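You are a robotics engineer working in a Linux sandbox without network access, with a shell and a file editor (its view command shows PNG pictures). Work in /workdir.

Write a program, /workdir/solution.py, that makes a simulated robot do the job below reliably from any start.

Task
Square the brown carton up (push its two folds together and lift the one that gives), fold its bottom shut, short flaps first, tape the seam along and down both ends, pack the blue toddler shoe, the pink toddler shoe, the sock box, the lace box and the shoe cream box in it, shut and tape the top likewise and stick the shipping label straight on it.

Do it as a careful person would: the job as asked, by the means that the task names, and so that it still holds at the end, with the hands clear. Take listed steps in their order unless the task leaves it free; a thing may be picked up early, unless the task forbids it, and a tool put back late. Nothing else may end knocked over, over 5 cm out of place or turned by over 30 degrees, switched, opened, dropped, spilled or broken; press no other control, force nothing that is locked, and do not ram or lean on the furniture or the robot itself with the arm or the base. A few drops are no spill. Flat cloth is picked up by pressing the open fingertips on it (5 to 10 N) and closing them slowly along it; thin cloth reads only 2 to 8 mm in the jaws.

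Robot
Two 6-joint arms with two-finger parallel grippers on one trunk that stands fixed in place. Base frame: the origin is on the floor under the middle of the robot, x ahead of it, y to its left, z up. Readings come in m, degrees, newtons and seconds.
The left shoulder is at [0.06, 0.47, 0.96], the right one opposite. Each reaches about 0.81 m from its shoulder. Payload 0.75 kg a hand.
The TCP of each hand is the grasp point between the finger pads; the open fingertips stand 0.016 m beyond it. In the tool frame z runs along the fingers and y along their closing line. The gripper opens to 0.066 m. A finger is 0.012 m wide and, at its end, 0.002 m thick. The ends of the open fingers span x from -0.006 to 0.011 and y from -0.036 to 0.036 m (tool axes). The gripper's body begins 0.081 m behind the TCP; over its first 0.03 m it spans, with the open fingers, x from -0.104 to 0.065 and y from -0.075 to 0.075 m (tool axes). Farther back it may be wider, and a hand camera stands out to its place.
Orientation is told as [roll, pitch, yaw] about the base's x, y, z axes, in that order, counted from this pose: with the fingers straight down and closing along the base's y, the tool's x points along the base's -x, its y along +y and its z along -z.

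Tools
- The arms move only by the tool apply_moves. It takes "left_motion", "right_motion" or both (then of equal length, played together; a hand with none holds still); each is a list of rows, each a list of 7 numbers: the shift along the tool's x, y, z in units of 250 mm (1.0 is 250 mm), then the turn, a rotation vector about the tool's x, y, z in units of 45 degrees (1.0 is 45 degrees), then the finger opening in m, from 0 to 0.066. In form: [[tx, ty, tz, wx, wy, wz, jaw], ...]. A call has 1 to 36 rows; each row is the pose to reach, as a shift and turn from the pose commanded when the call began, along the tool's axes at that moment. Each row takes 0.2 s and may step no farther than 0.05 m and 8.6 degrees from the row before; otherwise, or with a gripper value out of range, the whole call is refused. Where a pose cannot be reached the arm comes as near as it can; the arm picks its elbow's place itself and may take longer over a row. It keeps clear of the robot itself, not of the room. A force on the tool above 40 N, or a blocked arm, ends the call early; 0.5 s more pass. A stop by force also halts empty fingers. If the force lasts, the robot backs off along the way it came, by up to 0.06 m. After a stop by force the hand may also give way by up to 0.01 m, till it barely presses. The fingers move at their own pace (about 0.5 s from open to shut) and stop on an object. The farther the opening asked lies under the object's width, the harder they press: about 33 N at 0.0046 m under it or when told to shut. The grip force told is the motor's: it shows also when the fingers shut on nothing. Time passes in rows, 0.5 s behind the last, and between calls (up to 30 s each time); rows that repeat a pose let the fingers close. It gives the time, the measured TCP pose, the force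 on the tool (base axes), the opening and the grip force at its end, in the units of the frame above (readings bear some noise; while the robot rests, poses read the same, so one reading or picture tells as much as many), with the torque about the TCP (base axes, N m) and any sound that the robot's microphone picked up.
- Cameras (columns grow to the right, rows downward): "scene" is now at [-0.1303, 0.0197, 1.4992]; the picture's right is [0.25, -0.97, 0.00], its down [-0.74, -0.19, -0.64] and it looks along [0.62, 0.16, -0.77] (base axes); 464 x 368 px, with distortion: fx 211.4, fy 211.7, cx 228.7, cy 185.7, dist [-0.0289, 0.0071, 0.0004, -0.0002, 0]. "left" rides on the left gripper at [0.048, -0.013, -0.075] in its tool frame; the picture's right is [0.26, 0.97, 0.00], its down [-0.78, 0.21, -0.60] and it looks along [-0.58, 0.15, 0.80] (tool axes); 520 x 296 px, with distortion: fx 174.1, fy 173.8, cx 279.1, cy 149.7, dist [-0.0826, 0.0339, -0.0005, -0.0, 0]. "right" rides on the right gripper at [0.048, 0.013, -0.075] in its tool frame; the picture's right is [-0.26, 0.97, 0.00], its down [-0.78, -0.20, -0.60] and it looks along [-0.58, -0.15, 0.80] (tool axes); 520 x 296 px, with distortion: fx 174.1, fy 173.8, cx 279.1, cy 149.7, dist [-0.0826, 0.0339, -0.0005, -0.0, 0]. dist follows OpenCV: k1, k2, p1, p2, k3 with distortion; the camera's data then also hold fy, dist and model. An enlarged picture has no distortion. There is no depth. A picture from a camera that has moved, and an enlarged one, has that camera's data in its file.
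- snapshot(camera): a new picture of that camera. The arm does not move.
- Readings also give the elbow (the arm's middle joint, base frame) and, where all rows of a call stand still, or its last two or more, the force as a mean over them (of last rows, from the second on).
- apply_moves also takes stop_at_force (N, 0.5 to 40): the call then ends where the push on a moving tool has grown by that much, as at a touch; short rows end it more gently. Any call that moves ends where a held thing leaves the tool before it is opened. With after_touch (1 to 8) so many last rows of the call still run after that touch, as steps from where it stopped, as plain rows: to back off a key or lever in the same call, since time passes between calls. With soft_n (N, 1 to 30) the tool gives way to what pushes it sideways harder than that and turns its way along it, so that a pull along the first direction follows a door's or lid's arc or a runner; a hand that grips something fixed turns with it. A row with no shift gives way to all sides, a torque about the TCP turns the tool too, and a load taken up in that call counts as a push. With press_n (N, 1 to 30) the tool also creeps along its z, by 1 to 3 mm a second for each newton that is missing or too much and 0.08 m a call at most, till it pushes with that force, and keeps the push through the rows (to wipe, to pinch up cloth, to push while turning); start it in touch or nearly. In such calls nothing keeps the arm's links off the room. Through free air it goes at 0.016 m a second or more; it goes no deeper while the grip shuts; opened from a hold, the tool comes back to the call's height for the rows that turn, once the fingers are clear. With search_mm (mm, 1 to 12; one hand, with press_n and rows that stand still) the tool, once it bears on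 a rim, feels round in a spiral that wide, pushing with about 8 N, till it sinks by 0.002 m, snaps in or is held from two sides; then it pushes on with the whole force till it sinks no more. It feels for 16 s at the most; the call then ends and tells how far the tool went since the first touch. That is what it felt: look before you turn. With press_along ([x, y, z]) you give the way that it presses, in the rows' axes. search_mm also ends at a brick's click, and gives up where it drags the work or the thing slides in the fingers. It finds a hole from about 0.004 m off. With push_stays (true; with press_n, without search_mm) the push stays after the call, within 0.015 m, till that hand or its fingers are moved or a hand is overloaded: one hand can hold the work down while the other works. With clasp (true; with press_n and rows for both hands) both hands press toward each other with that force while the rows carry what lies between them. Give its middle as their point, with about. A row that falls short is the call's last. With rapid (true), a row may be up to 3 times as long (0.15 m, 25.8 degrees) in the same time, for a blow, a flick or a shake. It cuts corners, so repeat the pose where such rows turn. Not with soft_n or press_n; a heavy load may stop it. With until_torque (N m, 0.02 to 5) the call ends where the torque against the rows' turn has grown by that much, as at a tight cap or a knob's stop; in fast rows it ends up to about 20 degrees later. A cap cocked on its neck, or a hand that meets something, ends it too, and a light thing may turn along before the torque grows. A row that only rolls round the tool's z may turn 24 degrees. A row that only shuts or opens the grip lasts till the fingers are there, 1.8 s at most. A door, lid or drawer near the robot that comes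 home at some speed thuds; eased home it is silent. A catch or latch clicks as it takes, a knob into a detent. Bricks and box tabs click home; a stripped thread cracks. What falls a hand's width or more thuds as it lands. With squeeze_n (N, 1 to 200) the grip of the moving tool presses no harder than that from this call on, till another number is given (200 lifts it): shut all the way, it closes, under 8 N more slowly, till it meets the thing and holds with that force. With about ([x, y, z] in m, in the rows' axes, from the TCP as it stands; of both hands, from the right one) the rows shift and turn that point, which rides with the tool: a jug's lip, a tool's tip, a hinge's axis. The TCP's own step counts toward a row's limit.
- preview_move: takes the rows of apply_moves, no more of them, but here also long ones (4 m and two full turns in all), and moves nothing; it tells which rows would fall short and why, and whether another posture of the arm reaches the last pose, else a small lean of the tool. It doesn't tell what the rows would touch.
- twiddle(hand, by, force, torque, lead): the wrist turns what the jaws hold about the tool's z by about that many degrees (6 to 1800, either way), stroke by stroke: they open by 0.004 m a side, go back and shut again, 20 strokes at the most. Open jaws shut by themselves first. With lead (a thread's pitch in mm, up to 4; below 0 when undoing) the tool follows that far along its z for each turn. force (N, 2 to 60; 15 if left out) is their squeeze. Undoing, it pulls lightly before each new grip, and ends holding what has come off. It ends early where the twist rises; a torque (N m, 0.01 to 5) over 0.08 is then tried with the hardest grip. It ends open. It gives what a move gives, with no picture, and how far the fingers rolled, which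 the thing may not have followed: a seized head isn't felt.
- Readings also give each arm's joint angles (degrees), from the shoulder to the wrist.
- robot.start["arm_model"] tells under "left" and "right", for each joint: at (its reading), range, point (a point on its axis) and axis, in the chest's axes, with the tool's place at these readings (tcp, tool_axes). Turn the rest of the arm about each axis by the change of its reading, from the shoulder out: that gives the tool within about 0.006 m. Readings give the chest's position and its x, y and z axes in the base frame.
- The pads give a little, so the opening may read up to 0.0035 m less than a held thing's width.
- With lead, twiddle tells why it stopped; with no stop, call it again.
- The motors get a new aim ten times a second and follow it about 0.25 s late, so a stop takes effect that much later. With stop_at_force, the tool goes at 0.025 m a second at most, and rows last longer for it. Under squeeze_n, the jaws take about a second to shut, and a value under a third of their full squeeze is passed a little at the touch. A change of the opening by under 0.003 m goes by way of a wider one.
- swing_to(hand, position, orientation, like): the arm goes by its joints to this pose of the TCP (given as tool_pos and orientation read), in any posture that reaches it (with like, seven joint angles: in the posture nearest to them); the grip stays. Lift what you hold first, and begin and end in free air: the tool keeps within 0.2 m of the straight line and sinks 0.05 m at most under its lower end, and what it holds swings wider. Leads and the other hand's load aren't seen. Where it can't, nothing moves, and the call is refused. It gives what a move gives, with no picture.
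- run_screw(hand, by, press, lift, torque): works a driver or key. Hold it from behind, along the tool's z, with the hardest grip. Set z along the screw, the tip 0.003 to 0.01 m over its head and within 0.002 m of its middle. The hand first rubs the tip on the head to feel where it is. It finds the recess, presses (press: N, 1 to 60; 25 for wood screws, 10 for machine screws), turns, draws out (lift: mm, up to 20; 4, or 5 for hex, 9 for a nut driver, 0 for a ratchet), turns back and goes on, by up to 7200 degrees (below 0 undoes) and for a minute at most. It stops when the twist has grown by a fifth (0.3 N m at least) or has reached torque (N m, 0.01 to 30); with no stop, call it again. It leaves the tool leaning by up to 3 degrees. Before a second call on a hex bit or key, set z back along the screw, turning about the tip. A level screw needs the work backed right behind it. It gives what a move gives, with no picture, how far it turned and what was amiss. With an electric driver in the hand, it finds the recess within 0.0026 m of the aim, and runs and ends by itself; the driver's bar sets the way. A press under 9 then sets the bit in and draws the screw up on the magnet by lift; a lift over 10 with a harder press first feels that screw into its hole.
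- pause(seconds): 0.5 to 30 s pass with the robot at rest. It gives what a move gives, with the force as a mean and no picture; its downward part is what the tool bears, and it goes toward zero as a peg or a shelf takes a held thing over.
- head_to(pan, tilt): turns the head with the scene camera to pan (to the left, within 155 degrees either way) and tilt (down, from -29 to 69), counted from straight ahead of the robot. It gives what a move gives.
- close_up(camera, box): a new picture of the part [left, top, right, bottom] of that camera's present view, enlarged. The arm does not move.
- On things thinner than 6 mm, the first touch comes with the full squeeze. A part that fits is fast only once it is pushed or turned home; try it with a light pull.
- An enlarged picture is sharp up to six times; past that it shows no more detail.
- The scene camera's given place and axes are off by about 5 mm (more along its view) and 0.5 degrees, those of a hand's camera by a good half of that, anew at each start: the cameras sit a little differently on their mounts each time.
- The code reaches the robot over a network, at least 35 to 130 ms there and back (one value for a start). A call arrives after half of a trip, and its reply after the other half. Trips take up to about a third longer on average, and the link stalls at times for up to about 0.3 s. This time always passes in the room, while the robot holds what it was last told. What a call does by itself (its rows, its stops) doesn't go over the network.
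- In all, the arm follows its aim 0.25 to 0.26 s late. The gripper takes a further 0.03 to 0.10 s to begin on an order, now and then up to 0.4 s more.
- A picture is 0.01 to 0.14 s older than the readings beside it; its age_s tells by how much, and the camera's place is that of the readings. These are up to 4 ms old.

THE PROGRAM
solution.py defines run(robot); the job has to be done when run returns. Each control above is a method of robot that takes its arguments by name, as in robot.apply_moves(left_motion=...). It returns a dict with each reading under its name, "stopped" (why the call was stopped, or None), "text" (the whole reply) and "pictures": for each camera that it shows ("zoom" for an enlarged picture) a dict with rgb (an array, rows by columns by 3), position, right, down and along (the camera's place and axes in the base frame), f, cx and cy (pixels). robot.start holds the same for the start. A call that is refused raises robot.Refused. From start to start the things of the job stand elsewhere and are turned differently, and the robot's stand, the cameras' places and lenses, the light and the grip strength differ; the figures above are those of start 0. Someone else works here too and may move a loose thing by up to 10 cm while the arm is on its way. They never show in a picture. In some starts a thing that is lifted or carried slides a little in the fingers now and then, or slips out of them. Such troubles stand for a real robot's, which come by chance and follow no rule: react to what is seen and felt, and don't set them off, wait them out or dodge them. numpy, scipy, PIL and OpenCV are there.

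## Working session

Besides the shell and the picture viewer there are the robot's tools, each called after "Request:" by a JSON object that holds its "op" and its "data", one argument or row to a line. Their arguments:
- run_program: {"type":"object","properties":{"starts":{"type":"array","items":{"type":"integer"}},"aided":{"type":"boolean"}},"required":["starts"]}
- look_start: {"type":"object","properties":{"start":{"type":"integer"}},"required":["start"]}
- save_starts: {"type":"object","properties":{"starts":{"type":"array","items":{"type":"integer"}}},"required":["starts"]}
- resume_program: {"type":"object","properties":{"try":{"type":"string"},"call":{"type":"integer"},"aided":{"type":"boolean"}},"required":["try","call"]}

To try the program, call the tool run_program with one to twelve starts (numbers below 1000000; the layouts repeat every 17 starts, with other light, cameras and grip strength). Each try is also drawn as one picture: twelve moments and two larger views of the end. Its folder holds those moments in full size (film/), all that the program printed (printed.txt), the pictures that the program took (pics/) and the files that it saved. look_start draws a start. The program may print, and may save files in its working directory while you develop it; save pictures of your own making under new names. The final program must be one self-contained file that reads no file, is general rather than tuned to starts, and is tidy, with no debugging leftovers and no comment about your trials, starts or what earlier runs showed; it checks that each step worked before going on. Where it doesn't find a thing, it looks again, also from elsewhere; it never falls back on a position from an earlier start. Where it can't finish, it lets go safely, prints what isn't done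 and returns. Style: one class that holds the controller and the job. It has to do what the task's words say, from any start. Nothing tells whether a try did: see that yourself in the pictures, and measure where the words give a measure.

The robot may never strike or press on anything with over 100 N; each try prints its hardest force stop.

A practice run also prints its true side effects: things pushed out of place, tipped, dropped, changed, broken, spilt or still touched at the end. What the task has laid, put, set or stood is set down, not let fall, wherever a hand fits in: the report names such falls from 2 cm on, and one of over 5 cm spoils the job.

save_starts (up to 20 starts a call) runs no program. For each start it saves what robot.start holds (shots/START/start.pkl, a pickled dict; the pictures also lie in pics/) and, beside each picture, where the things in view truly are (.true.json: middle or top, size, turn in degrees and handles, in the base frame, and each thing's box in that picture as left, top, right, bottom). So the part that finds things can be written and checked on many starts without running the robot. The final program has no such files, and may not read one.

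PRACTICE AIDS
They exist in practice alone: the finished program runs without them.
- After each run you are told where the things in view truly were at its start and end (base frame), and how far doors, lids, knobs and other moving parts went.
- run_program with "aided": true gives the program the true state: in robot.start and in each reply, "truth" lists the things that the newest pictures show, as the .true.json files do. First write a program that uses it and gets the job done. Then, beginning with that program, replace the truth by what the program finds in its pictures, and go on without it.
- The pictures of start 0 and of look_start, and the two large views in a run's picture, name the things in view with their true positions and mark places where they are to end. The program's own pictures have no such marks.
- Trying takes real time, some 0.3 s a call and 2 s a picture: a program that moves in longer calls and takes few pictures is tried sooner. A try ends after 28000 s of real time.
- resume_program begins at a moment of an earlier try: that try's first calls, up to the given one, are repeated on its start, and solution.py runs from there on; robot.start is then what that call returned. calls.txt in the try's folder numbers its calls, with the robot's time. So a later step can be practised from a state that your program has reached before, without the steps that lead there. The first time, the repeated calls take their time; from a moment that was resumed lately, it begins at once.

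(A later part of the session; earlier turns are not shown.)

```bash
cd /workdir && sed -n 790,1144p base.py
```

```text
        is_shoe = name.endswith("shoe")
        cost, hold = self.best_hold(name, self.places[name])
        if cost > 25 or is_shoe and hold[0]:
            self.put_aside(name)
            self.find(name)
        hold = self.pick(name)
        self.swing(right=tip(vec(0.38, -0.28, 1.0), aimed(30, 85)))
        box = self.find_box(0)
        axes = box.axes @ turn(Y, -roll) @ aimed(90, np.clip(hold[1], 88, 100) if is_shoe else 67)
        (c, s), side = cs(roll), 0.098 * (box.axes.T @ axes)[0, 2]
        y, z = (-0.058, 0.018 * c + 0.027 * abs(s)) if is_shoe else (0.073, 0.008 * c + 0.024 * abs(s))
        above = tip(within(box, side, y + (0.015 if is_shoe else -0.03), 0.135), axes)
        self.move(right=above)
        self.settle("right")
        self.move(right=tip(within(box, side, y + (0.005 if is_shoe else -0.008), z - 0.06), axes), step=0.014)
        self.move(right=tip(within(box, side, y, z - 0.105), axes), step=0.005, stop_at_force=16)
        self.note("in")
        self.grip("right", min(0.066, self.width("right") + 0.012))
        self.move(right=above, step=0.015)
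        self.park("right")
        del self.places[name]

    # ---- carton ----
    # A standing carton's place is the middle of its shut top; y runs along the seam, away from the right arm.

    def racking_place(self):
        """Where the left fold is to lie while the carton is squared, clear of the tape gun."""
        return Place(vec(0.39, np.clip(self.places["tape gun"].p[1] - 0.26, 0.1, 0.22), TABLE), np.eye(3))

    def on_right_fold(self, fold, angle, force=0, out=0, up=0, steep=0):
        """The right fingertips on the right fold, when the short walls are raised by an angle."""
        c, s = cs(angle)
        point = vec(0, -0.258 - 0.169 * c - out, 0.004 + 0.162 * s + up)
        push = -force * unit(point + steep * Z)
        return tip(within(fold, *point), fold.axes @ aimed(90, 60), 0.05, fold.axes @ push)

    def break_open(self):
        """Push the two folds together and lift the right one."""
        fold, goal = self.find("flat carton"), self.racking_place()

        def folds(place, angle, force=0, out=0, up=0):
            axes = place.axes @ aimed(-90, min(80, 125 - angle))
            return {"left": tip(within(place, 0, 0.006 + out, up), axes, 0.05, place.axes @ (0, -0.85 * force, -force / 6)),
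                    "right": self.on_right_fold(place, angle, force, out, up)}

        self.swing(**folds(fold, 0, 0, 0.014, 0.12))
        self.move(**folds(fold, 0, 0, 0.014, 0.03))
        self.settle(*HANDS)
        self.move(**together([folds(fold, 0, 0, 0.014), folds(fold, 0), folds(fold, 0, 12)]), step=0.006)
        self.note("touch")
        self.move(**together([folds(fold, 8, 20), folds(fold, 20, 24)]), step=0.006)
        self.note("lift")
        self.move(**together([folds(fold, 32, 16), folds(fold, 42, 9)]), step=0.006)
        self.note("open")
        self.move(**together([folds(partway(fold, goal, t), 42, 7) for t in (0.33, 0.67, 1)]), step=0.012)
        self.places["flat carton"] = goal
        self.move(**together([folds(goal, 60, 7), folds(goal, 78, 6)]), step=0.012)
        self.note("wide")
        self.move(**together([folds(goal, 60, 1), folds(goal, 45, 0, 0.01), folds(goal, 45, 0, 0.04, 0.02),
                              folds(goal, 45, 0, 0.06, 0.12)]), step=0.015)

    def square_up(self):
        """Rack the carton well past square, since it springs back."""
        if self.find_tube()[1] < -58:
            self.break_open()
        fold, rack = self.find_tube()
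        demand(rack > -58, "the carton stayed flat")

        def walls(angle, force=0, out=0, up=0):
            c, s = cs(angle)
            left = within(fold, 0, 0.003 - 0.065 * c + out, 0.004 + 0.065 * s + up)
            return {"left": tip(left, fold.axes @ aimed(-90, 18), 0.05, -force * fold.axes[:, 1]),
                    "right": self.on_right_fold(fold, angle, force, out, up)}

        start = 90 + rack
        self.swing(**walls(start, 0, 0.03, 0.12))
        self.move(**walls(start, 0, 0.02))
        self.move(**together([walls(start)] + [walls(a, 6) for a in np.linspace(start, 118, 8)]), step=0.01)
        self.note("racked")
        self.move([walls(118, 0, 0.06, 0.03)["left"], walls(118, 0, 0.12, 0.07)["left"]],
                  [self.on_right_fold(fold, a, 8, up=-0.004, steep=0.4) for a in (122, 128, 137)], step=0.015, hold=3)
        self.note("over")
        self.move(right=[self.on_right_fold(fold, a, out=0.004) for a in range(125, 70, -15)] +
                  [self.on_right_fold(fold, 70, 0, 0.03, 0.1)], left=self.shifted("left", 0.12 * Z), step=0.015)
        demand(self.find_tube()[1] > -13, "the carton is not square")

    def stand_up(self):
        """Pinch the bottom's short flaps and stand the carton on its other end."""
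        fold, rack = self.find_tube()
        start, goal = lying(fold, rack), Place(vec(0.345, 0.03, UPENDED.p[2]), turn(Z, -8))

        def pinch(t, jaw, out=0, up=0):
            place, (c, s) = partway(start, goal, t), cs(90 * t)
            place.p[2] = TABLE + 0.0885 * c + 0.198 * s + up
            return {h: tip(within(place, 0.045, 0.127 * g + 0.045 * cs(rack)[1], 0.05 + out),
                           place.axes @ aimed(0, 112), jaw) for h, g in SIDE.items()}

        self.swing(**pinch(0, 0.06, 0.05, 0.13))
        self.move(**together([pinch(0, 0.06, 0.05), pinch(0, 0.06)]), step=0.015)
        self.move(**pinch(0, 0))
        self.note("pinch")
        demand(min(map(self.width, HANDS)) > 0.001, "a flap is not in the fingers")
        self.move(**together([pinch(t, 0, up=0.02) for t in np.linspace(0, 1, 10)]), step=0.02, spin=5)
        self.move(**pinch(1, 0, up=-0.003), step=0.006)
        self.note("stood")
        self.box = goal
        self.move(**pinch(1, 0.05))
        self.move(**pinch(1, 0.05, 0.06))

    def slide(self, goal):
        """Draw the open carton to another place by its upright short flaps."""
        def pinch(place, up, jaw):
            return {h: tip(within(place, 0, 0.131 * g, 0.048 + up), place.axes @ turn(X, -8 * g) @ DOWN, jaw)
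                    for h, g in SIDE.items()}

        for _ in range(3):
            self.park(*HANDS)
            box = self.find_box(0)
            if np.linalg.norm(box.p - goal.p) < 0.015 and angle_between(box.axes, goal.axes) < 4.5:
                return
            self.swing(**pinch(box, 0.07, 0.05))
            for way in ([(box, 0, 0.05)], [(box, 0, 0)], [(partway(box, goal, i / 6), 0.003, 0) for i in range(7)],
                        [(goal, 0, 0.04)], [(goal, 0.07, 0.04)]):
                self.move(**together([pinch(*w) for w in way]), step=0.014)
            self.box = goal
        raise RuntimeError("the carton does not follow the hands")

    def turn_over(self):
        """Clasp the carton by its ends, roll it upright in the air and set it down for packing."""
        box = self.find_box(90)
        start, goal = Place(box.p - 0.068 * Z, box.axes), Place(PACKING.p - 0.047 * Z, PACKING.axes)
        aloft = Place(vec(0.365, 0.08, 1.0), PACKING.axes)

        def clasp(place, roll, pitch, force=0, out=0, up=0):
            right = place.axes @ aimed(90, pitch) @ turn(Z, roll)
            left = place.axes @ aimed(-72, pitch) @ turn(Z, LEFT_ROLL - roll)
            return {"right": Pose(within(place, 0, -0.13 - out, up) - right @ FINGERTIP, right, 0.066, force * place.axes[:, 1]),
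                    "left": Pose(within(place, 0, 0.131 + out, up) - left @ FINGERTIP, left, 0, -force * place.axes[:, 1])}

        ready = clasp(start, 180, 36, 0, 0.04, 0.11)
        self.swing(left=ready["left"])
        self.swing(right=ready["right"], bend=-1)
        self.move(**clasp(start, 180, 36, 0, 0.02))
        self.move(**together([clasp(start, 180, 36), clasp(start, 180, 36, 11)]), step=0.005)
        self.move(**together([clasp(start, 180, 30, 11, up=0.05)] + [clasp(aloft, r, 0, 11) for r in range(180, -1, -30)]),
                  step=0.015)
        self.note("rolled")
        self.move(**together([clasp(goal, 0, 30, 11, up=0.05), clasp(goal, 0, 34, 11)]), step=0.012)
        self.note("down")
        self.box = PACKING
        self.move(**together([clasp(goal, 0, 34), clasp(goal, 0, 34, 0, 0.012, 0.03), clasp(goal, 0, 34, 0, 0.05, 0.2)]), step=0.012)
        self.park(*HANDS)
        self.find_box(0)

    # ---- flaps ----

    def on_flap(self, box, out, angle, reach, along, force):
        """A point on the flap of the wall that faces out, folded by an angle, and the push on it there."""
        half, hinge = (0.087, -0.0018) if out[0] else (0.127, -0.0053)
        c, s = cs(angle)
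        normal = c * out + s * Z
        point = half * out + hinge * Z + reach * (c * Z - s * out) + 0.003 * normal + along
        return within(box, *point), -force * box.axes @ normal

    def astride_corner(self, box, angle, reach, force=0, up=0, roll=35, back=0):
        """The left hand with one finger on the far short flap and the other outside the back long flap."""
        point, push = self.on_flap(box, Y, angle, reach, vec(-0.058, 0, up), force)
        axes = box.axes @ aimed(-92, 33 + 200 * up) @ turn(Z, -roll)
        return Pose(point - axes @ (0.004, 0.036, 0.016 + back), axes, 0.066, push)

    def on_near_flap(self, box, angle, reach, force=0, up=0):
        point, push = self.on_flap(box, -Y, angle, reach, up * Z, force)
        return tip(point, box.axes @ aimed(90, 50) @ turn(Z, -90), 0, push)

    def on_long_flap(self, box, hand, x, z, inward=0, down=0):
        g = SIDE[hand]
        return tip(within(box, -g * x, 0.045 + 0.012 * g, z), box.axes @ aimed(-15 if g > 0 else 140, 40), 0,
                   box.axes @ (g * inward, 0, -down))

    def fold_long_flap(self, box, hand):
        def go(*way, **options):
            self.move(**{hand: [self.on_long_flap(box, hand, *w) for w in way]}, **options)

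        self.swing(**{hand: self.on_long_flap(box, hand, 0.115, 0.13)})
        go((0.115, 0.07))
        go((0.09, 0.07), (0.08, 0.07, 5), (0.04, 0.058, 6, 2), step=0.008)
        self.note("half")
        go((0.028, 0.03, 3, 7), (0.03, 0, 0, 12), step=0.008)
        self.note("shut")

    def shut(self):
        """Fold the short flaps, then the long ones, and leave the right hand astride the seam."""
        box = self.box
        self.swing(left=self.astride_corner(box, -20, 0.06, up=0.06), right=self.on_near_flap(box, -20, 0.06, up=0.06))
        self.move(self.astride_corner(box, -20, 0.055), self.on_near_flap(box, -20, 0.055))
        arc = ((0, 0.055, 0), (30, 0.055, 2), (60, 0.05, 4), (104, 0.042, 6))
        self.move([self.astride_corner(box, *a) for a in arc], [self.on_near_flap(box, *a) for a in arc], step=0.008)
        self.note("shorts")
        self.move([self.astride_corner(box, *arc[-1], roll=roll) for roll in (55, 70, 85, 100)])
        self.note("rolled")
        self.move(right=self.on_near_flap(box, 90, 0.02, up=0.12))
        self.fold_long_flap(box, "right")
        self.move([self.astride_corner(box, 87, 0.042, roll=roll, back=back, up=up)
                   for roll, back, up in ((80, 0, 0), (65, 0, 0), (65, 0.08, 0), (65, 0.08, 0.05))], step=0.012)
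        self.fold_long_flap(box, "left")
        axes = self.aim["right"].axes
        self.move(right=[self.shifted("right", jaw / 2 * axes[:, 1] - 0.1 * jaw * box.axes[:, 0], jaw=jaw, push=-8 * Z)
                         for jaw in np.linspace(0, 0.066, 9)])
        self.move(right=self.shifted("right", 0, push=-16 * Z))
        self.move(left=self.shifted("left", vec(0, 0.06, 0.1), push=0 * Z))

    # ---- tape ----

    def gun_tilted(self, gun, angle, up=0, borne=0.7):
        """The left hand's pose with the gun's handle raised by an angle over its nose on the bench."""
        axes, (c, s) = gun.axes @ turn(Y, angle), cs(angle)
        grip = within(gun, *GUN_GRIP) + (0.205 * s + 0.026 * (c - 1) + up) * Z - gun.axes[:, 0] * angle / 1500
        tool = axes @ self.held.axes.T
        return Pose(grip + axes @ (GUN_ROLLER - GUN_GRIP) - tool @ self.held.p, tool, 0, borne * GUN_WEIGHT)

    def gun_at(self, box, y, z, lean, push=(0, 0), x=0):
        """The left hand's pose that puts the roller there, with the gun leaning along the seam."""
        axes = box.axes @ turn(X, -lean) @ np.column_stack([-Z, -Y, -X]) @ self.held.axes.T
        push = box.axes @ (0, *push)
        return eased("left", Pose(within(box, x, y, z) - axes @ self.held.p, axes, 0, push + GUN_WEIGHT,
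                                  np.cross(axes @ self.held.p, push + 1.5 * Z)), self.held.p)

    def find_roller(self):
        """Look how the gun sits in the fingers."""
        self.settle("left")
        p, axes = self.measured("left")
        pivot, last = p + axes @ within(self.held, *GUN_GRIP - GUN_ROLLER), axes @ self.held.axes
        view = self.look(pivot - last @ GUN_GRIP, 0.42)

        def model(x):
            turned = last @ Rot.from_rotvec(x[3:] / 2, degrees=True).as_matrix()
            return GUN, Place(pivot + last @ x[:3] / 1000 - turned @ GUN_GRIP, turned)

        gun = model(fit(view, model, [vec(0, 0, 0, 0, a, 0) for a in (-30, 0, 30)], vec(2, 20, 3, 2, 0.1, 2)))[1]
        demand(convincing(view, GUN, gun), "the tape gun is not in the fingers")
        self.held = Place(axes.T @ (within(gun, *GUN_ROLLER) - p), axes.T @ gun.axes)

    def fetch_gun(self):
        self.park("left")
        gun = self.find("tape gun")
        grip = Pose(within(gun, *GUN_GRIP), gun.axes @ GUN_SLANT, 0.054)
        self.swing(left=grip._replace(p=grip.p + 0.22 * Z))
        self.move(left=grip._replace(p=grip.p + 0.05 * Z))
        self.settle("left")
        self.unmoved("left", "tape gun")
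        self.move(left=grip, step=0.01)
        self.grip("left", 0)
        self.held = Place(GUN_SLANT.T @ (GUN_ROLLER - GUN_GRIP), GUN_SLANT.T)
        self.move(left=[self.gun_tilted(gun, a) for a in (15, 30, 45, 55)] + [self.gun_tilted(gun, 55, 0.08)], step=0.015)
        return gun

    def lay_gun_down(self, gun):
        self.move(left=self.gun_tilted(gun, 55, 0.08, 1))
        self.move(left=[self.gun_tilted(gun, a, 0.004) for a in (55, 45, 30, 15)] + [self.gun_tilted(gun, 0, 0, 0)], step=0.015)
        self.grip("left", 0.054)
        self.move(left=self.shifted("left", 0.25 * Z))

    def tape(self):
        def roll(*way, step=0.005):
            self.move(left=[self.gun_at(box, *w) for w in way], step=step, spin=4 if step < 0.01 else 6)
            self.note("roll", box)

        gun, box = self.fetch_gun(), self.box
        roll((0.2, 0.03, 10, (0, 0), -0.08), step=0.025)
        self.find_roller()
        box = self.find_box(90)
        lean = -45 if box.p[2] > 0.9 else -27
        roll((0.05, 0.035, 0, (0, 0), -0.12), (-0.1, 0.035, -10, (0, 0), -0.1), (-0.16, 0.035, -20), (-0.158, -0.01, lean),
             step=0.025)
        self.find_roller()
        roll((-0.152, -0.052, lean), (-0.141, -0.052, lean), (-0.141, -0.052, lean, (5, 0)))
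        roll((-0.141, -0.007, -40, (5, 0)))
        roll((-0.141, 0.005, -40, (3, 0)), (-0.138, 0.02, -35, (1, 0)), (-0.105, 0.024, -15), (-0.105, 0.0125, -10, (0, -5)),
             (-0.08, 0.0125, 0, (1, -6)))
        aside = tip(within(box, 0.062, 0, 0.02), box.axes @ aimed(140, 40), 0)
        self.move(right=[self.shifted("right", 0.02 * Z, push=0 * Z), aside, aside._replace(p=aside.p - 0.02 * Z, push=-15 * Z)])
        roll((0, 0.012, 20, (1, -6)), (0.11, 0.012, 52, (1, -6)))
        roll((0.13, 0.016, 60), (0.143, 0.016, 65), (0.146, 0.005, 72), (0.141, 0, 72, (-3, 0)), (0.141, -0.013, 72, (-5, 0)),
             (0.141, -0.052, 72, (-6, 0)))
        roll(*[(0.141, -0.052, lean, (-4, 0)) for lean in (62, 52, 42, 32, 22)])
        roll((0.16, -0.045, 22), (0.17, 0.02, 15), (0.2, 0.03, 10, (0, 0), -0.08), step=0.025)
        self.find_roller()
        self.move(right=self.shifted("right", 0.1 * Z, push=0 * Z))
        self.lay_gun_down(gun)
        self.park(*HANDS)

    # ---- label ----

    def turn_aside(self):
        """Push the taped carton round, away from the label's feeder."""
        box = self.find_box(90)
        way = [tip(within(box, *point), box.axes @ aimed(-20, 65), 0) for point in (
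            (-0.115, 0.08, 0.08), (-0.115, 0.08, -0.04), (-0.04, 0.1, -0.04), (0.05, 0.09, -0.04), (0.03, 0.11, -0.04),
            (0.03, 0.11, 0.08))]
        self.swing(left=way[0])
        self.move(way[1:], step=0.012)
        self.park("left")

    def stick_label(self):
        label, box = self.find("label"), self.find_box(90)

        def pinch(place, x, z, pitch, jaw=0):
            return tip(within(place, x, 0, z), place.axes @ aimed(0, pitch) @ turn(Z, -90), jaw)

        def dab(x, y, up=0, force=0):
            return tip(within(spot, x, y, up), box.axes @ aimed(180, 50), 0, -force * Z)

        self.swing(left=pinch(label, -0.08, 0.12, 30, 0.03), bend=-1)
        self.move(pinch(label, -0.08, 0, 30, 0.03))
        self.settle("left")
        self.unmoved("left", "label")
        self.move(pinch(label, -0.044, 0.002, 30, 0.03), step=0.008)
        self.grip("left", 0)
        self.move([pinch(label, x, z, 30) for x, z in ((-0.06, 0.02), (-0.1, 0.05), (-0.14, 0.15))], step=0.01)
        spot = Place(within(box, -0.0435, 0, 0), box.axes @ turn(Z, 90))
        self.move(pinch(spot, -0.045, 0.09, 10))
        self.settle("left")
        self.look(spot.p + 0.07 * Z, 0.3)
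        self.move([pinch(spot, -0.045, 0.055, 18), pinch(spot, -0.042, 0.03, 28), pinch(spot, -0.042, 0.015, 35)], step=0.008)
        self.swing(right=dab(0.035, 0, 0.1))
        self.move(right=[dab(0.035, 0, 0.01), dab(0.035, 0, 0.004, 8)], step=0.012)
        self.grip("left", 0.014)
        self.move([pinch(spot, -0.08, 0.018, 35, 0.014), pinch(spot, -0.14, 0.08, 35, 0.014)], step=0.008)
        self.park("left")
        self.move(right=dab(0.035, 0, 0.025))
        for y, x in product((0, -0.026, 0.026), (0.045, 0.015, -0.015, -0.045)):
            self.move(right=[dab(x, y, 0.025), dab(x, y, 0.004), dab(x, y, 0.004, 8)], step=0.012)
            self.move(right=dab(x, y, 0.025))
        self.park("right")
        self.look(spot.p, 0.3)

    # ---- the job ----

    def steps(self):
        """What is to be done, in order: (words, method, arguments)."""
        return [("check the cameras and arms", self.calibrate),
                ("find the tape gun", self.find, "tape gun"),
                ("make room", self.make_room),
                ("square the carton up", self.square_up),
                ("stand it on end", self.stand_up),
                ("slide", self.slide, UPENDED),
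                ("shut", self.shut),
                ("tape", self.tape),
                ("turn it upright", self.turn_over),
                *[(f"pack the {name}", self.pack, name, roll) for name, roll in zip(GOODS, (22, -22, -30, 0, 30))],
                ("slide", self.slide, CLOSING),
                ("shut", self.shut),
                ("tape", self.tape),
                ("turn the carton aside", self.turn_aside),
                ("stick the label on", self.stick_label)]
```

```bash
cd /workdir && cat dev.py dryall.py; cat solution.py; cat lay.py
```

```text
import sys,os,time,pickle,glob,json
import numpy as np, cv2, warnings; warnings.simplefilter("ignore")
from base import *
from lib import proj,ray,onz,loadpic
np.set_printoptions(precision=3,suppress=True,linewidth=160)
class DevMix:
    n=0; truth={}; seen={}
    def __init__(s,robot):
        s.extra=('scene' not in robot.start.get('pictures',{}))+('left_tool_pos' not in robot.start)
        if 'scene' not in robot.start.get('pictures',{}): robot.start.setdefault('pictures',{}).update(robot.snapshot(camera='scene')['pictures'])
        if 'left_tool_pos' not in robot.start: robot.start.update({k:v for k,v in robot.pause(seconds=0.5).items() if k!='pictures'})
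        super().__init__(robot)
    def call(s,name,**k):
        r=super().call(name,**k); s.n+=1
        if r.get('truth'): s.truth={t['name']:t for t in r['truth']}; s.seen={**s.seen,**s.truth}
        if r.get('stopped'): print('STOP',s.n,r['stopped'][:90])
        for k,v in r.items():
            if 'reach' in k or 'sound' in k or 'hear' in k: print('!!',s.n,k[:10],str(v)[:110])
        if 'left_tool_pos' in r and not getattr(s.robot,'dry',0)==1:
            with open('state.pkl','ab') as f: pickle.dump((r['time_s'],{k:v for k,v in s.__dict__.items() if k not in('robot','reading','sc','scene','extra')},{k:v for k,v in r.items() if k not in('pictures',)}),f)
        return r
    def look(s,point,width):
        v=super().look(point,width)
        if not isinstance(s.robot,Dry):
            with open('views.pkl','ab') as f: pickle.dump(dict(n=s.n,who=sys._getframe(1).f_code.co_name,view=tuple(v),truth=s.truth,q={h:s.joints(h) for h in HANDS},held=tuple(getattr(s,'held',())),point=point),f)
        return v
    def restore(s,run,call):
        s.__dict__.update(state_at(run,call)[1]); s.n=call+s.extra; s.aim={h:Pose(*a) for h,a in s.aim.items()}
    def rep(s,tag='',hs=HANDS):
        o=f"[{s.n}] {tag}"
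        for h in hs:
            p,R=s.measured(h)
            o+=f" {h[0]}{p} e{np.round((p-s.aim[h][0])*1e3).astype(int)} F{np.round(s.force(h)).astype(int)} w{s.width(h)}"
        print(' '.join(o.split()))
    def tru(s,tag='',names=('brown carton','brown carton inside')):
        T=s.truth; o=[]
        for n,t in sorted(T.items()):
            if 'now' in t and abs(t['now'])>0.6: o.append(''.join(w[0] for w in n.split()[2:])+f"={t['now']:.0f}")
        for n in names:
            if n in T: o.append(f"{n.split()[-1]}{T[n].get('centre',T[n].get('top'))} y{T[n]['yaw']:.0f} t{T[n].get('tilt','')}")
        print(f'[{s.n}]',tag,' '.join(o))
    def snap(s,cam='scene'): return s.call('snapshot',camera=cam)['pictures'][cam]
    def at(s,P,size,cam='scene'):
        P=np.asarray(P,float)
        if cam=='scene':
            if not hasattr(s,'sc'): s.sc=s.snap()
            pic=s.sc; W,H=464,368
        else:
            p,R=s.measured(cam); g=SIDE[cam]
            pic=dict(position=p+R@vec(0.048,-0.013*g,-0.075),right=R@vec(0.26*g,0.97,0),down=R@vec(-0.78,0.21*g,-0.6),along=R@vec(-0.58,0.15*g,0.8),f=174.1,cx=279.1,cy=149.7); W,H=520,296
        u,v=proj(pic,P); w=min(size/2/np.linalg.norm(P-pic['position'])*pic['f'],W/2-1); h=w*H/W
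        u=np.clip(u,w,W-w); v=np.clip(v,h,H-h)
        return s.call('close_up',camera=cam,box=[int(b) for b in (u-w,v-h,u+w,v+h)])['pictures']['zoom']
class Dev(DevMix,Packer): pass
def states(run):
    o=[]
    with open(rundir(run)+'/state.pkl','rb') as f:
        try:
            while True: o.append(pickle.load(f))
        except EOFError: return o
class Dry:
    dry=1
    class Refused(Exception): pass
    def __init__(s,start=14,reading=None):
        s.start=pickle.load(open(f'/workdir/shots/{start}/start.pkl','rb')); s.start.update(reading or {}); s.start={k:v for k,v in s.start.items() if k!='heard' and 'reach' not in k}; s.start['stopped']=None; s.r=dict(s.start)
    def put(s,h,p,R,q):
        s.r=dict(s.r); s.r[h+'_tool_pos']=list(p); s.r[h+'_orientation']=Rot.from_matrix(R@DOWN).as_euler('xyz',degrees=True); s.r[h+'_joint angles']=np.insert(q,2,0)
    def swing_to(s,hand,position,orientation,like):
        q=np.delete(like,2); s.put(hand,*forward(hand,q)[:2],q); print('  swing',hand[0],q.astype(int)); return s.r
    def apply_moves(s,**k):
        for h in HANDS:
            if h+'_motion' in k:
                p0=np.array(s.r[h+'_tool_pos']); R0=Rot.from_euler('xyz',s.r[h+'_orientation'],degrees=True).as_matrix()@DOWN; q=np.delete(s.r[h+'_joint angles'],2)
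                for w in np.array(k[h+'_motion']):
                    p=p0+R0@w[:3]*0.25; R=R0@Rot.from_rotvec(w[3:6]*45,degrees=True).as_matrix(); q=nearest(h,p,R,q)
                s.put(h,p,R,q); s.r[h+'_gripper_width']=w[6]
                if os.environ.get('Q'): print('  q',h[0],q.astype(int))
        return s.r
    def pause(s,**k): return s.r
    def head_to(s,**k): return dict(s.r,pictures=s.start['pictures'])
    def snapshot(s,camera): return {'pictures':s.start['pictures']}
    def close_up(s,camera,box): return {'pictures':{'zoom':s.start['pictures'][camera]}}
def true_carton(T):
    """middle, axes (length toward the left wall, front->back, bottom->top), rack angle"""
    g=lambda n:T.get('brown carton '+n)
    W={w:g(w+' wall') for w in ('left','right','back') if g(w+' wall')}
    phi=[180-t['now'] if w=='back' else t['now'] for w,t in W.items()]
    phi=phi[0] if phi else 90.
    c,s=cs(phi); d=vec(-c,s,0); n=vec(s,c,0)
    A=[];B=[]
    loc={'left':0.125*X,'right':-0.125*X,'back':0.085*d,'front':-0.085*d}; out={'left':n,'right':-n,'back':Y,'front':-Y}
    for w,t in W.items(): A.append(loc[w]+0.00175*out[w]);B.append(t['centre'])
    for w in loc:
        for e,sg in (('bottom',-1),('top',1)):
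            t=g(f'{w} {e} flap')
            if t:
                a=loc[w]+0.00175*out[w]+sg*Z*(0.052 if w in('left','right') else 0.0555); ax=np.cross(sg*Z,-out[w])
                for k in (-0.08,0.08): A.append(a+k*ax); B.append(vec(*t['pivot'])+k*vec(*t['axis']))
    A=np.array(A);B=np.array(B)
    R=Rot.align_vectors(B-B.mean(0),A-A.mean(0))[0].as_matrix(); p=B.mean(0)-R@A.mean(0)
    return p,R,phi,np.abs(A@R.T+p-B).max()
def _tc(s,tag=''):
    try:
        p,R,phi,e=true_carton(s.truth)
        s.tru(f"{tag} c{p} yaw{np.degrees(np.arctan2(-R[0,0],R[1,0])):.0f} ax{np.round(R[:,2],2)}",()); return p,R
    except Exception as e: print('no truth'); return vec(0.36,0.1,0.88),np.column_stack([Y,X,-Z])
DevMix.tc=_tc
def both(L): return {h:[o[h] for o in L] for h in L[0]}
def state_at(run,call):
    L=[l.split() for l in open(rundir(run)+'/calls.txt')]
    later=sum(int(l[0])>call and l[3] not in('snapshot','close_up') for l in L)
    return states(run)[-1-later]
def rundir(run): return glob.glob('/workdir/runs/%03d*'%run)[0] if isinstance(run,int) else '/workdir/runs/'+run
def dry(run,call): return Dry(int(rundir(run).split('start')[1])%17,state_at(run,call)[2])
def _see(b,t,p=1,C=vec(0.38,0.08,0.92),size=0.6):
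    if p: b.at(C,size)
    b.rep(); c,R=b.tc(t); return c,turn(Z,np.degrees(np.arctan2(-R[0,0],R[1,0])))
DevMix.see=_see
def true_gun(T):
    t=T['red tape gun']; c=vec(*t['centre']); d=vec(*t['handles'][0])-c; best=[]
    def res(x):
        R=Rot.from_rotvec(x).as_matrix()
        return np.r_[(R@vec(-0.0933,-0.017,0)-d)*1000,np.degrees(np.arccos(np.clip(R[2,2],-1,1)))-t['tilt'],(np.abs(R[2])@t['size']-np.ptp(t['foot_top_z']))*500]
    return c,res
def _tg(b,tag='',guess=None):
    if 'red tape gun' not in b.truth or isinstance(b.robot,Dry): return
    c,res=true_gun(b.truth); p,T=b.measured('left')
    r=least_squares(res,Rot.from_matrix(T@b.held[1]).as_rotvec()); R=Rot.from_rotvec(r.x).as_matrix(); P=c+R@vec(0.141,-0.05,0)
    print(' '.join(f"[{b.n}] {tag} roller{P} u{R[:,0].round(2)} w{R[:,2].round(2)} inhand{(T.T@(P-p)*1000).round()} {Rot.from_matrix(DOWN.T@T.T@R).as_rotvec(degrees=True).round()} fit{r.cost:.0f}".split()))
    return T.T@(P-p),T.T@R
DevMix.tg=_tg
def _gunkit(b,c,A):
    top=c+0.0573*Z
    def gun(y,z,lean=0,F=(0,0),x=0):
        T=A@turn(X,-lean)@np.column_stack([-Z,-Y,-X])@b.held[1].T
        return Pose(top+A@vec(x,y,z)-T@b.held[0],T,0,3.5*Z+A@vec(0,*F),np.cross(T@b.held[0],A@vec(0,*F)+1.5*Z))
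    def see(t,y=-0.12,z=-0.01,p=1,size=0.22):
        if p: b.at(top+A@vec(0,y,z),size)
        if isinstance(b.robot,Dry) or 'red tape gun' not in b.truth: return b.held
        cc,R,phi,_=true_carton(b.truth); g,res=true_gun(b.truth); p,T=b.measured('left'); B=turn(Z,np.degrees(np.arctan2(-R[0,0],R[1,0])))
        W=Rot.from_rotvec(least_squares(res,Rot.from_matrix(T@b.held[1]).as_rotvec()).x).as_matrix(); P=g+W@vec(0.141,-0.05,0); u=B.T@W[:,0]
        fl=[t['now'] for n,t in b.truth.items() if 'flap' in n and ('front' in n or 'back' in n) and t['now']>20]
        print(' '.join(f"[{b.n}] {t} roller{(B.T@(P-cc-0.0573*Z)*1000).round()} lean{np.degrees(np.arctan2(-u[1],-u[2])):.0f} side{np.degrees(np.arcsin(u[0])):.0f} inhand{(T.T@(P-p)*1000).round()} e{(A.T@(p-b.aim['left'].p)*1000).round()} F{(A.T@b.force('left')).round()} M{(A.T@b.reading['left_wrist_torque']).round(1)} w{b.width('left')} box{(A.T@(cc-c)*1000).round()} {fl}".replace('. ',' ').replace('.]',']').split()))
        return T.T@(P-p),T.T@W
    return gun,see
DevMix.gunkit=_gunkit
def _cal14(b):
    b.offset={'left':vec(-1.6,-0.4,0.3,3.5,3.2,0),'right':vec(0.5,0,-0.1,0.5,0.8,0)}
    for h in HANDS:
        q=nearest(h,*b.aim[h][:2],b.joints(h)); p,R,_=forward(h,q+b.offset[h]); b.aim[h]=b.aim[h]._replace(p=p,axes=R)
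DevMix.cal14=_cal14
M14=vec(5,5.5,-5.2,-0.4,-0.6,-0.5)
def loadview(f,mount=np.zeros(6)):
    d=json.load(open(f[:-4]+'.json')); ax=Rot.from_matrix(np.column_stack([d[k] for k in ('right','down','along')])).as_matrix()
    return remounted(View(cv2.imread(f)[...,::-1].copy(),vec(*d['position']),ax,d['f'],vec(d['cx'],d['cy'])),mount)
def ortho(v,c,R,w,h,k=2000):
    g=np.stack(np.meshgrid(np.arange(-w/2,w/2,1/k),np.arange(h/2,-h/2,-1/k)),-1)
    return cv2.remap(v.rgb,project(v,c+g@R[:,:2].T).astype('f'),None,1)
def grid(im,k=2000,d=0.02):
    h,w=im.shape[:2]; im=im.copy()
    for i in range(-20,21):
        col=(0,255,0) if i==0 else (0,160,255); x=int(w/2+i*d*k); y=int(h/2+i*d*k)
        if 0<=x<w: im[::4,x]=col
        if 0<=y<h: im[y,::4]=col
    return im
def save(im): cv2.imwrite('/workdir/pics/a.png',np.ascontiguousarray(im[...,::-1]))

def fmt(x): return ' '.join(str(x).replace('. ',' ').replace('.]',']').split()).replace('[ ','[')
class TruthMix:
    def tbox(b):
        if any('flap' in n for n in b.truth): b.lastc=true_carton(b.truth)
        c,R,phi,_=b.lastc; y=R[:,0]*np.sign(R[1,0]+R[0,0]); return Place(c+0.0573*Z,turn(Z,np.degrees(np.arctan2(-y[0],y[1])))),R,phi
    def tgun(b):
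        g,res=true_gun(b.truth); p,T=b.measured('left')
        W=Rot.from_rotvec(least_squares(res,Rot.from_matrix(T@b.held[1]).as_rotvec()).x).as_matrix(); return g+W@GUN_ROLLER,W
    def note(b,tag,box=None):
        if isinstance(b.robot,Dry): print(' ',tag,b.joints('left').astype(int),b.joints('right').astype(int)); return
        b.at(vec(0.38,0.1,0.88),0.6); o=f'[{b.n}] {tag}'
        try:
            B,R,phi=b.tbox(); o+=f" box{B.p} {np.degrees(np.arctan2(B.axes[1,0],B.axes[0,0])):.0f} tilt{np.degrees(np.arccos(abs(R[2,2]))):.0f} rack{phi:.0f} "
            e='top' if R[2,2]>0 else 'bottom'; o+=' '.join(f"{w[0]}{b.truth[n]['now']:.0f}" for w in ('left','right','front','back') if (n:=f'brown carton {w} {e} flap') in b.truth)
        except Exception: B=Place(0*X,np.eye(3))
        for h in HANDS[:1 if box else 2]: o+=f" {h[0].upper()} e{(B.axes.T@(b.measured(h)[0]-b.aim[h].p)*1000).round()} F{(B.axes.T@b.force(h)).round()} w{b.width(h)*1000:.0f}"
        if box and 'red tape gun' in b.truth:
            P,W=b.tgun(); u=B.axes.T@W[:,0]; p,T=b.measured('left')
            o+=f" roller{(B.axes.T@(P-B.p)*1000).round()} lean{np.degrees(np.arctan2(-u[1],-u[2])):.0f} side{np.degrees(np.arcsin(u[0])):.0f} inhand{(T.T@(P-p)*1000).round()}"
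        print(fmt(o))
class Stub:
    def find_gun(b):
        if isinstance(b.robot,Dry): return Place(vec(0.479,0.416,0.769),turn(Z,10))
        b.snap(); t=b.seen.get('red tape gun',dict(centre=(0.479,0.416,0.769),yaw=10)); return Place(vec(*t['centre']),turn(Z,t['yaw']))
    def find_roller(b):
        if isinstance(b.robot,Dry): return b.held
        b.snap(); P,W=b.tgun(); p,T=b.measured('left'); return Place(T.T@(P-p),T.T@W)
    def find_label(b):
        if isinstance(b.robot,Dry): return Place(vec(0.685,0.235,0.815),np.eye(3))
        b.snap(); t=b.seen['shipping label']; return Place(vec(*t['centre']),turn(Z,t['yaw']+90))
    def show(b,label):
        if isinstance(b.robot,Dry): return b.note('label')
        b.at(b.aim['left'].p+0.04*b.aim['left'].axes[:,2],0.3); t=b.truth.get('shipping label',{})
        print(fmt(f"[{b.n}] tip{b.measured('left')[0]+0.016*b.measured('left')[1][:,2]} F{b.force('left').round()} w{b.width('left')} {t.get('centre')} y{t.get('yaw')} t{t.get('tilt')} {t.get('foot_top_z')}"))
    def find_box(b,guess):
        if isinstance(b.robot,Dry): return guess
        b.at(guess.p,0.6); return b.tbox()[0]
class Aided(Stub,TruthMix,DevMix,Packer): pass

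def guarded(f):
    def g(robot):
        try: f(robot)
        except Exception as e:
            import traceback; print('ERR',repr(e)[:300],[f'{x.name}:{x.lineno}' for x in traceback.extract_tb(e.__traceback__)][1:])
    return g

def views(run):
    o=[]
    with open(rundir(run)+'/views.pkl','rb') as f:
        try:
            while True: o.append(pickle.load(f)); o[-1]['view']=View(*o[-1]['view'])
        except EOFError: return o
PAL=dict(other=(0,255,255),bench=(150,150,150),white=(255,255,255),dark=(0,0,0),violet=(90,0,160),blue=(80,160,255),pink=(255,150,200),brown=(150,110,50),tape=(255,170,0),red=(255,0,0),orange=(255,90,0),yellow=(255,255,0),green=(0,200,0),hidden=(0,70,70),grey=(80,80,80))
def paint(v): return np.array([PAL[k] for k in KINDS],np.uint8)[v.kinds]
def overlay(v,parts,P,im=None):
    im=(v.rgb if im is None else im).copy()
    for p in parts: cv2.polylines(im,[cv2.convexHull((16*project(v,P.p+p.corners@P.axes.T)).astype(np.int32))],True,(0,255,0),1,cv2.LINE_AA,4)
    return im
def sheet(ims,cols,w):
    ims=[cv2.resize(i,(w,int(w*.8)),interpolation=cv2.INTER_AREA) for i in ims]; ims+=[ims[0]*0]*(-len(ims)%cols)
    save(np.vstack([np.hstack(ims[i:i+cols]) for i in range(0,len(ims),cols)]))

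TN={'blue shoe':'blue toddler shoe','pink shoe':'pink toddler shoe','label':'shipping label','tape gun':'red tape gun','flat carton':'brown carton inside'}
def tplace(T,name):
    t=T.get(TN.get(name,name))
    if not t: return None
    A=turn(Z,t['yaw']+90*(name.endswith('box') or name in('label','flat carton')))
    c=vec(*t['top'])+A@vec(0.05,0.126,0) if 'carton' in name else vec(*t['centre'])
    return Place(vec(*c[:2],THINGS[name].height),A)
def ps(P): return fmt(f"{(P.p[:2]*1000).round()} {heading(P):.0f}")
class Log(TruthMix,DevMix,Packer):
    """real perception; prints how it compares with the truth (aided runs)"""
    def note_glance(b,name,view,place):
        l=b.places[name]; print(' glance',fmt(((place.p-l.p)[:2]*1000).round()),round(angle_between(place.axes,l.axes)),fmt(np.round(likeness(view,THINGS[name].parts,place),2)))
        with open('views.pkl','ab') as f: pickle.dump(dict(n=b.n,who='glance',view=tuple(view),truth=b.truth,name=name,place=tuple(l)),f)
    def find(b,name):
        P=super().find(name); T=tplace(b.truth,name)
        if T and (np.linalg.norm(P.p-T.p)>0.012 or abs((heading(P)-heading(T)+90)%180-90)>6): print(f'[{b.n}] OFF',name,ps(P),'true',ps(T))
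        return P
    def pick(b,name):
        print(f'[{b.n}] pick',name,ps(b.places[name]),fmt('%.0f %s'%b.best_hold(name,b.places[name]))); return super().pick(name)
    def free_place(b,*a): P=super().free_place(*a); print(' to',ps(P)); return P
    def find_tube(b): P,r=super().find_tube(); print(' tube',ps(P),round(r)); return P,r
    def find_box(b,f):
        P=super().find_box(f); o=''
        if any('flap' in n for n in b.truth): o=ps(b.tbox()[0])
        print(' box',ps(P),'true',o); return P
    def find_roller(b):
        super().find_roller(); o=''
        if 'red tape gun' in b.truth: P,W=b.tgun(); p,T=b.measured('left'); o=f"{(T.T@(P-p)*1000).round()} {angle_between(W,T@b.held.axes):.0f}"
        print(fmt(f' held {(b.held.p*1000).round()} true {o}'))
class DryJob(Log):
    def calibrate(b): b.park(*HANDS)
    def look(b,*a): return None
    def unmoved(b,*a): pass
    def width(b,h): return 0.03
    def note(b,*a):
        if os.environ.get('Q'): super().note(*a)
    def find(b,name):
        if name not in b.places: b.places[name]=tplace(b.T,name)
        return b.places[name]
    def find_tube(b): b.k=getattr(b,'k',-1)+1; return b.places['flat carton'],(-88,-43,-6)[min(b.k,2)]
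    def find_box(b,f): return b.box
    def turn_aside(b): super().turn_aside(); b.box=Place(vec(0.445,0.012,0.855),turn(Z,-84))
    def find_roller(b): pass
    def free_place(b,*a):
        b.look=lambda *a:b.room; P=super().free_place(*a); del b.look; return P
def job(robot,first=0,last=99,AT=None):
    b=Log(robot)
    if AT: b.restore(*AT)
    for h in HANDS: robot.start['pictures'].setdefault(h,dict(rgb=np.zeros((296,520,3))))
    for i,(w,f,*a) in list(enumerate(b.steps()))[first:last+1]:
        print(f'== {i} {w} @{b.n}'); f(*a)
    print('END',b.n)
from dev import *
from lay import truth
import io,contextlib,traceback
cv2.setNumThreads(1)
def one(s):
    b=DryJob(Dry(s)); T=truth(s); v=loadview(f'/workdir/shots/{s}/pics/000_scene.png'); v=sorted_out(v,bench_colour(v)); g=search(v,THINGS['tape gun'],THINGS['tape gun'].area)
    T.setdefault('red tape gun',dict(centre=g.p,yaw=heading(g))); b.T=T
    v=View(None,vec(0.45,-0.2,2),np.column_stack([-Y,-X,-Z]),500,vec(232,187)); P=at_height(v,np.indices((464,374)).T,TABLE)
    b.room=v._replace(kinds=2*((P[...,1]>g.p[1]-0.96)&(P[...,0]>(0.26 if 12<=s<=15 else 0.225))))
    o=io.StringIO()
    with contextlib.redirect_stdout(o):
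        for i,(w,f,*a) in enumerate(b.steps()):
            try: f(*a)
            except RuntimeError as e: print('ERR',w,e,[f'{x.name}:{x.lineno}' for x in traceback.extract_tb(e.__traceback__)][1:-1]); b.park(*HANDS)
    t=o.getvalue().replace('[0] ','')
    if not os.environ.get('V'): t='\n'.join(l for l in t.split('\n') if 'ERR' in l)+f" moves {t.count(' to ')}"
    return f'{s}: '+t
if __name__=='__main__':
    from multiprocessing import Pool
    with Pool(2) as p: print('\n'.join(p.map(one,[int(a) for a in sys.argv[1:]] or range(17))))
import sys
sys.path.insert(0,'/workdir')
from dev import *
import base
@guarded
def run(robot):
    b=Aided(robot)
    L=[]; ls=base.least_squares
    base.least_squares=lambda *a,**k:(L.append(ls(*a,**k)),L[-1])[1]
    b.calibrate(); base.least_squares=ls
    e=np.linalg.norm(L[-1].fun[19:].reshape(-1,2),axis=1)
    print(len(e),fmt(np.percentile(e,[50,80,100]).round(1)),(e>4).sum(),fmt(L[-1].x.round(1)))
    b.look(vec(0.45,0,TABLE),1.6)
    for y in (0.45,0.15,-0.15,-0.4): b.look(vec(0.45,y,TABLE),0.7)
    for n in ('blue toddler shoe','pink toddler shoe','sock box','lace box','shoe cream box','shipping label','red tape gun'):
        if n in b.seen: b.look(vec(*b.seen[n]['centre']),0.4 if 'gun' in n else 0.3)
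import json,glob,cv2,numpy as np
def truth(s):
    T={}
    for f in glob.glob(f'/workdir/shots/{s}/pics/*true.json'):
        d=json.load(open(f))
        for t in (d if isinstance(d,list) else d.get('things',d)): T[t['name']]=t
    return T
if __name__=='__main__':
    ims=[]
    for s in range(17):
        T=truth(s); im=np.full((230,390,3),255,np.uint8)
        px=lambda p:(int((0.8-p[1])*270),int((0.95-p[0])*270))
        def rect(c,a,b,yaw,col,off=0):
            u=np.array([np.cos(np.radians(yaw)),np.sin(np.radians(yaw))]); v=np.array([-u[1],u[0]]); c=np.array(c[:2])+off*u
            cv2.polylines(im,[np.array([px(c+i*a/2*u+j*b/2*v) for i,j in((1,1),(1,-1),(-1,-1),(-1,1))])],True,col,1)
        for y in np.arange(-0.6,0.8,0.2): cv2.line(im,px((0.1,y)),px((0.95,y)),(150,)*3 if abs(y)<0.01 else (230,)*3)
        for x in (0.2,0.4,0.6,0.8): cv2.line(im,px((x,-0.7)),px((x,0.8)),(230,)*3)
        for n,col in (('blue toddler shoe',(255,0,0)),('pink toddler shoe',(255,0,255)),('sock box',(0,100,255)),('lace box',(0,180,180)),('shoe cream box',(0,150,0)),('shipping label',(0,0,0))):
            if n in T: t=T[n]; rect(t['centre'],*t['size'][:2],t['yaw'],col)
        t=T['brown carton inside']; rect(np.array(t['top'])+[0.05,0,0],0.42,0.28,t['yaw'],(0,70,140),0.085)
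        cv2.putText(im,str(s),(3,14),0,0.5,(0,0,0)); im[:,-1]=0; im[-1]=0; ims.append(im)
    ims+= [ims[0]*0]*3
    cv2.imwrite('pics/a.png',np.vstack([np.hstack(ims[i:i+4]) for i in range(0,20,4)]))
```

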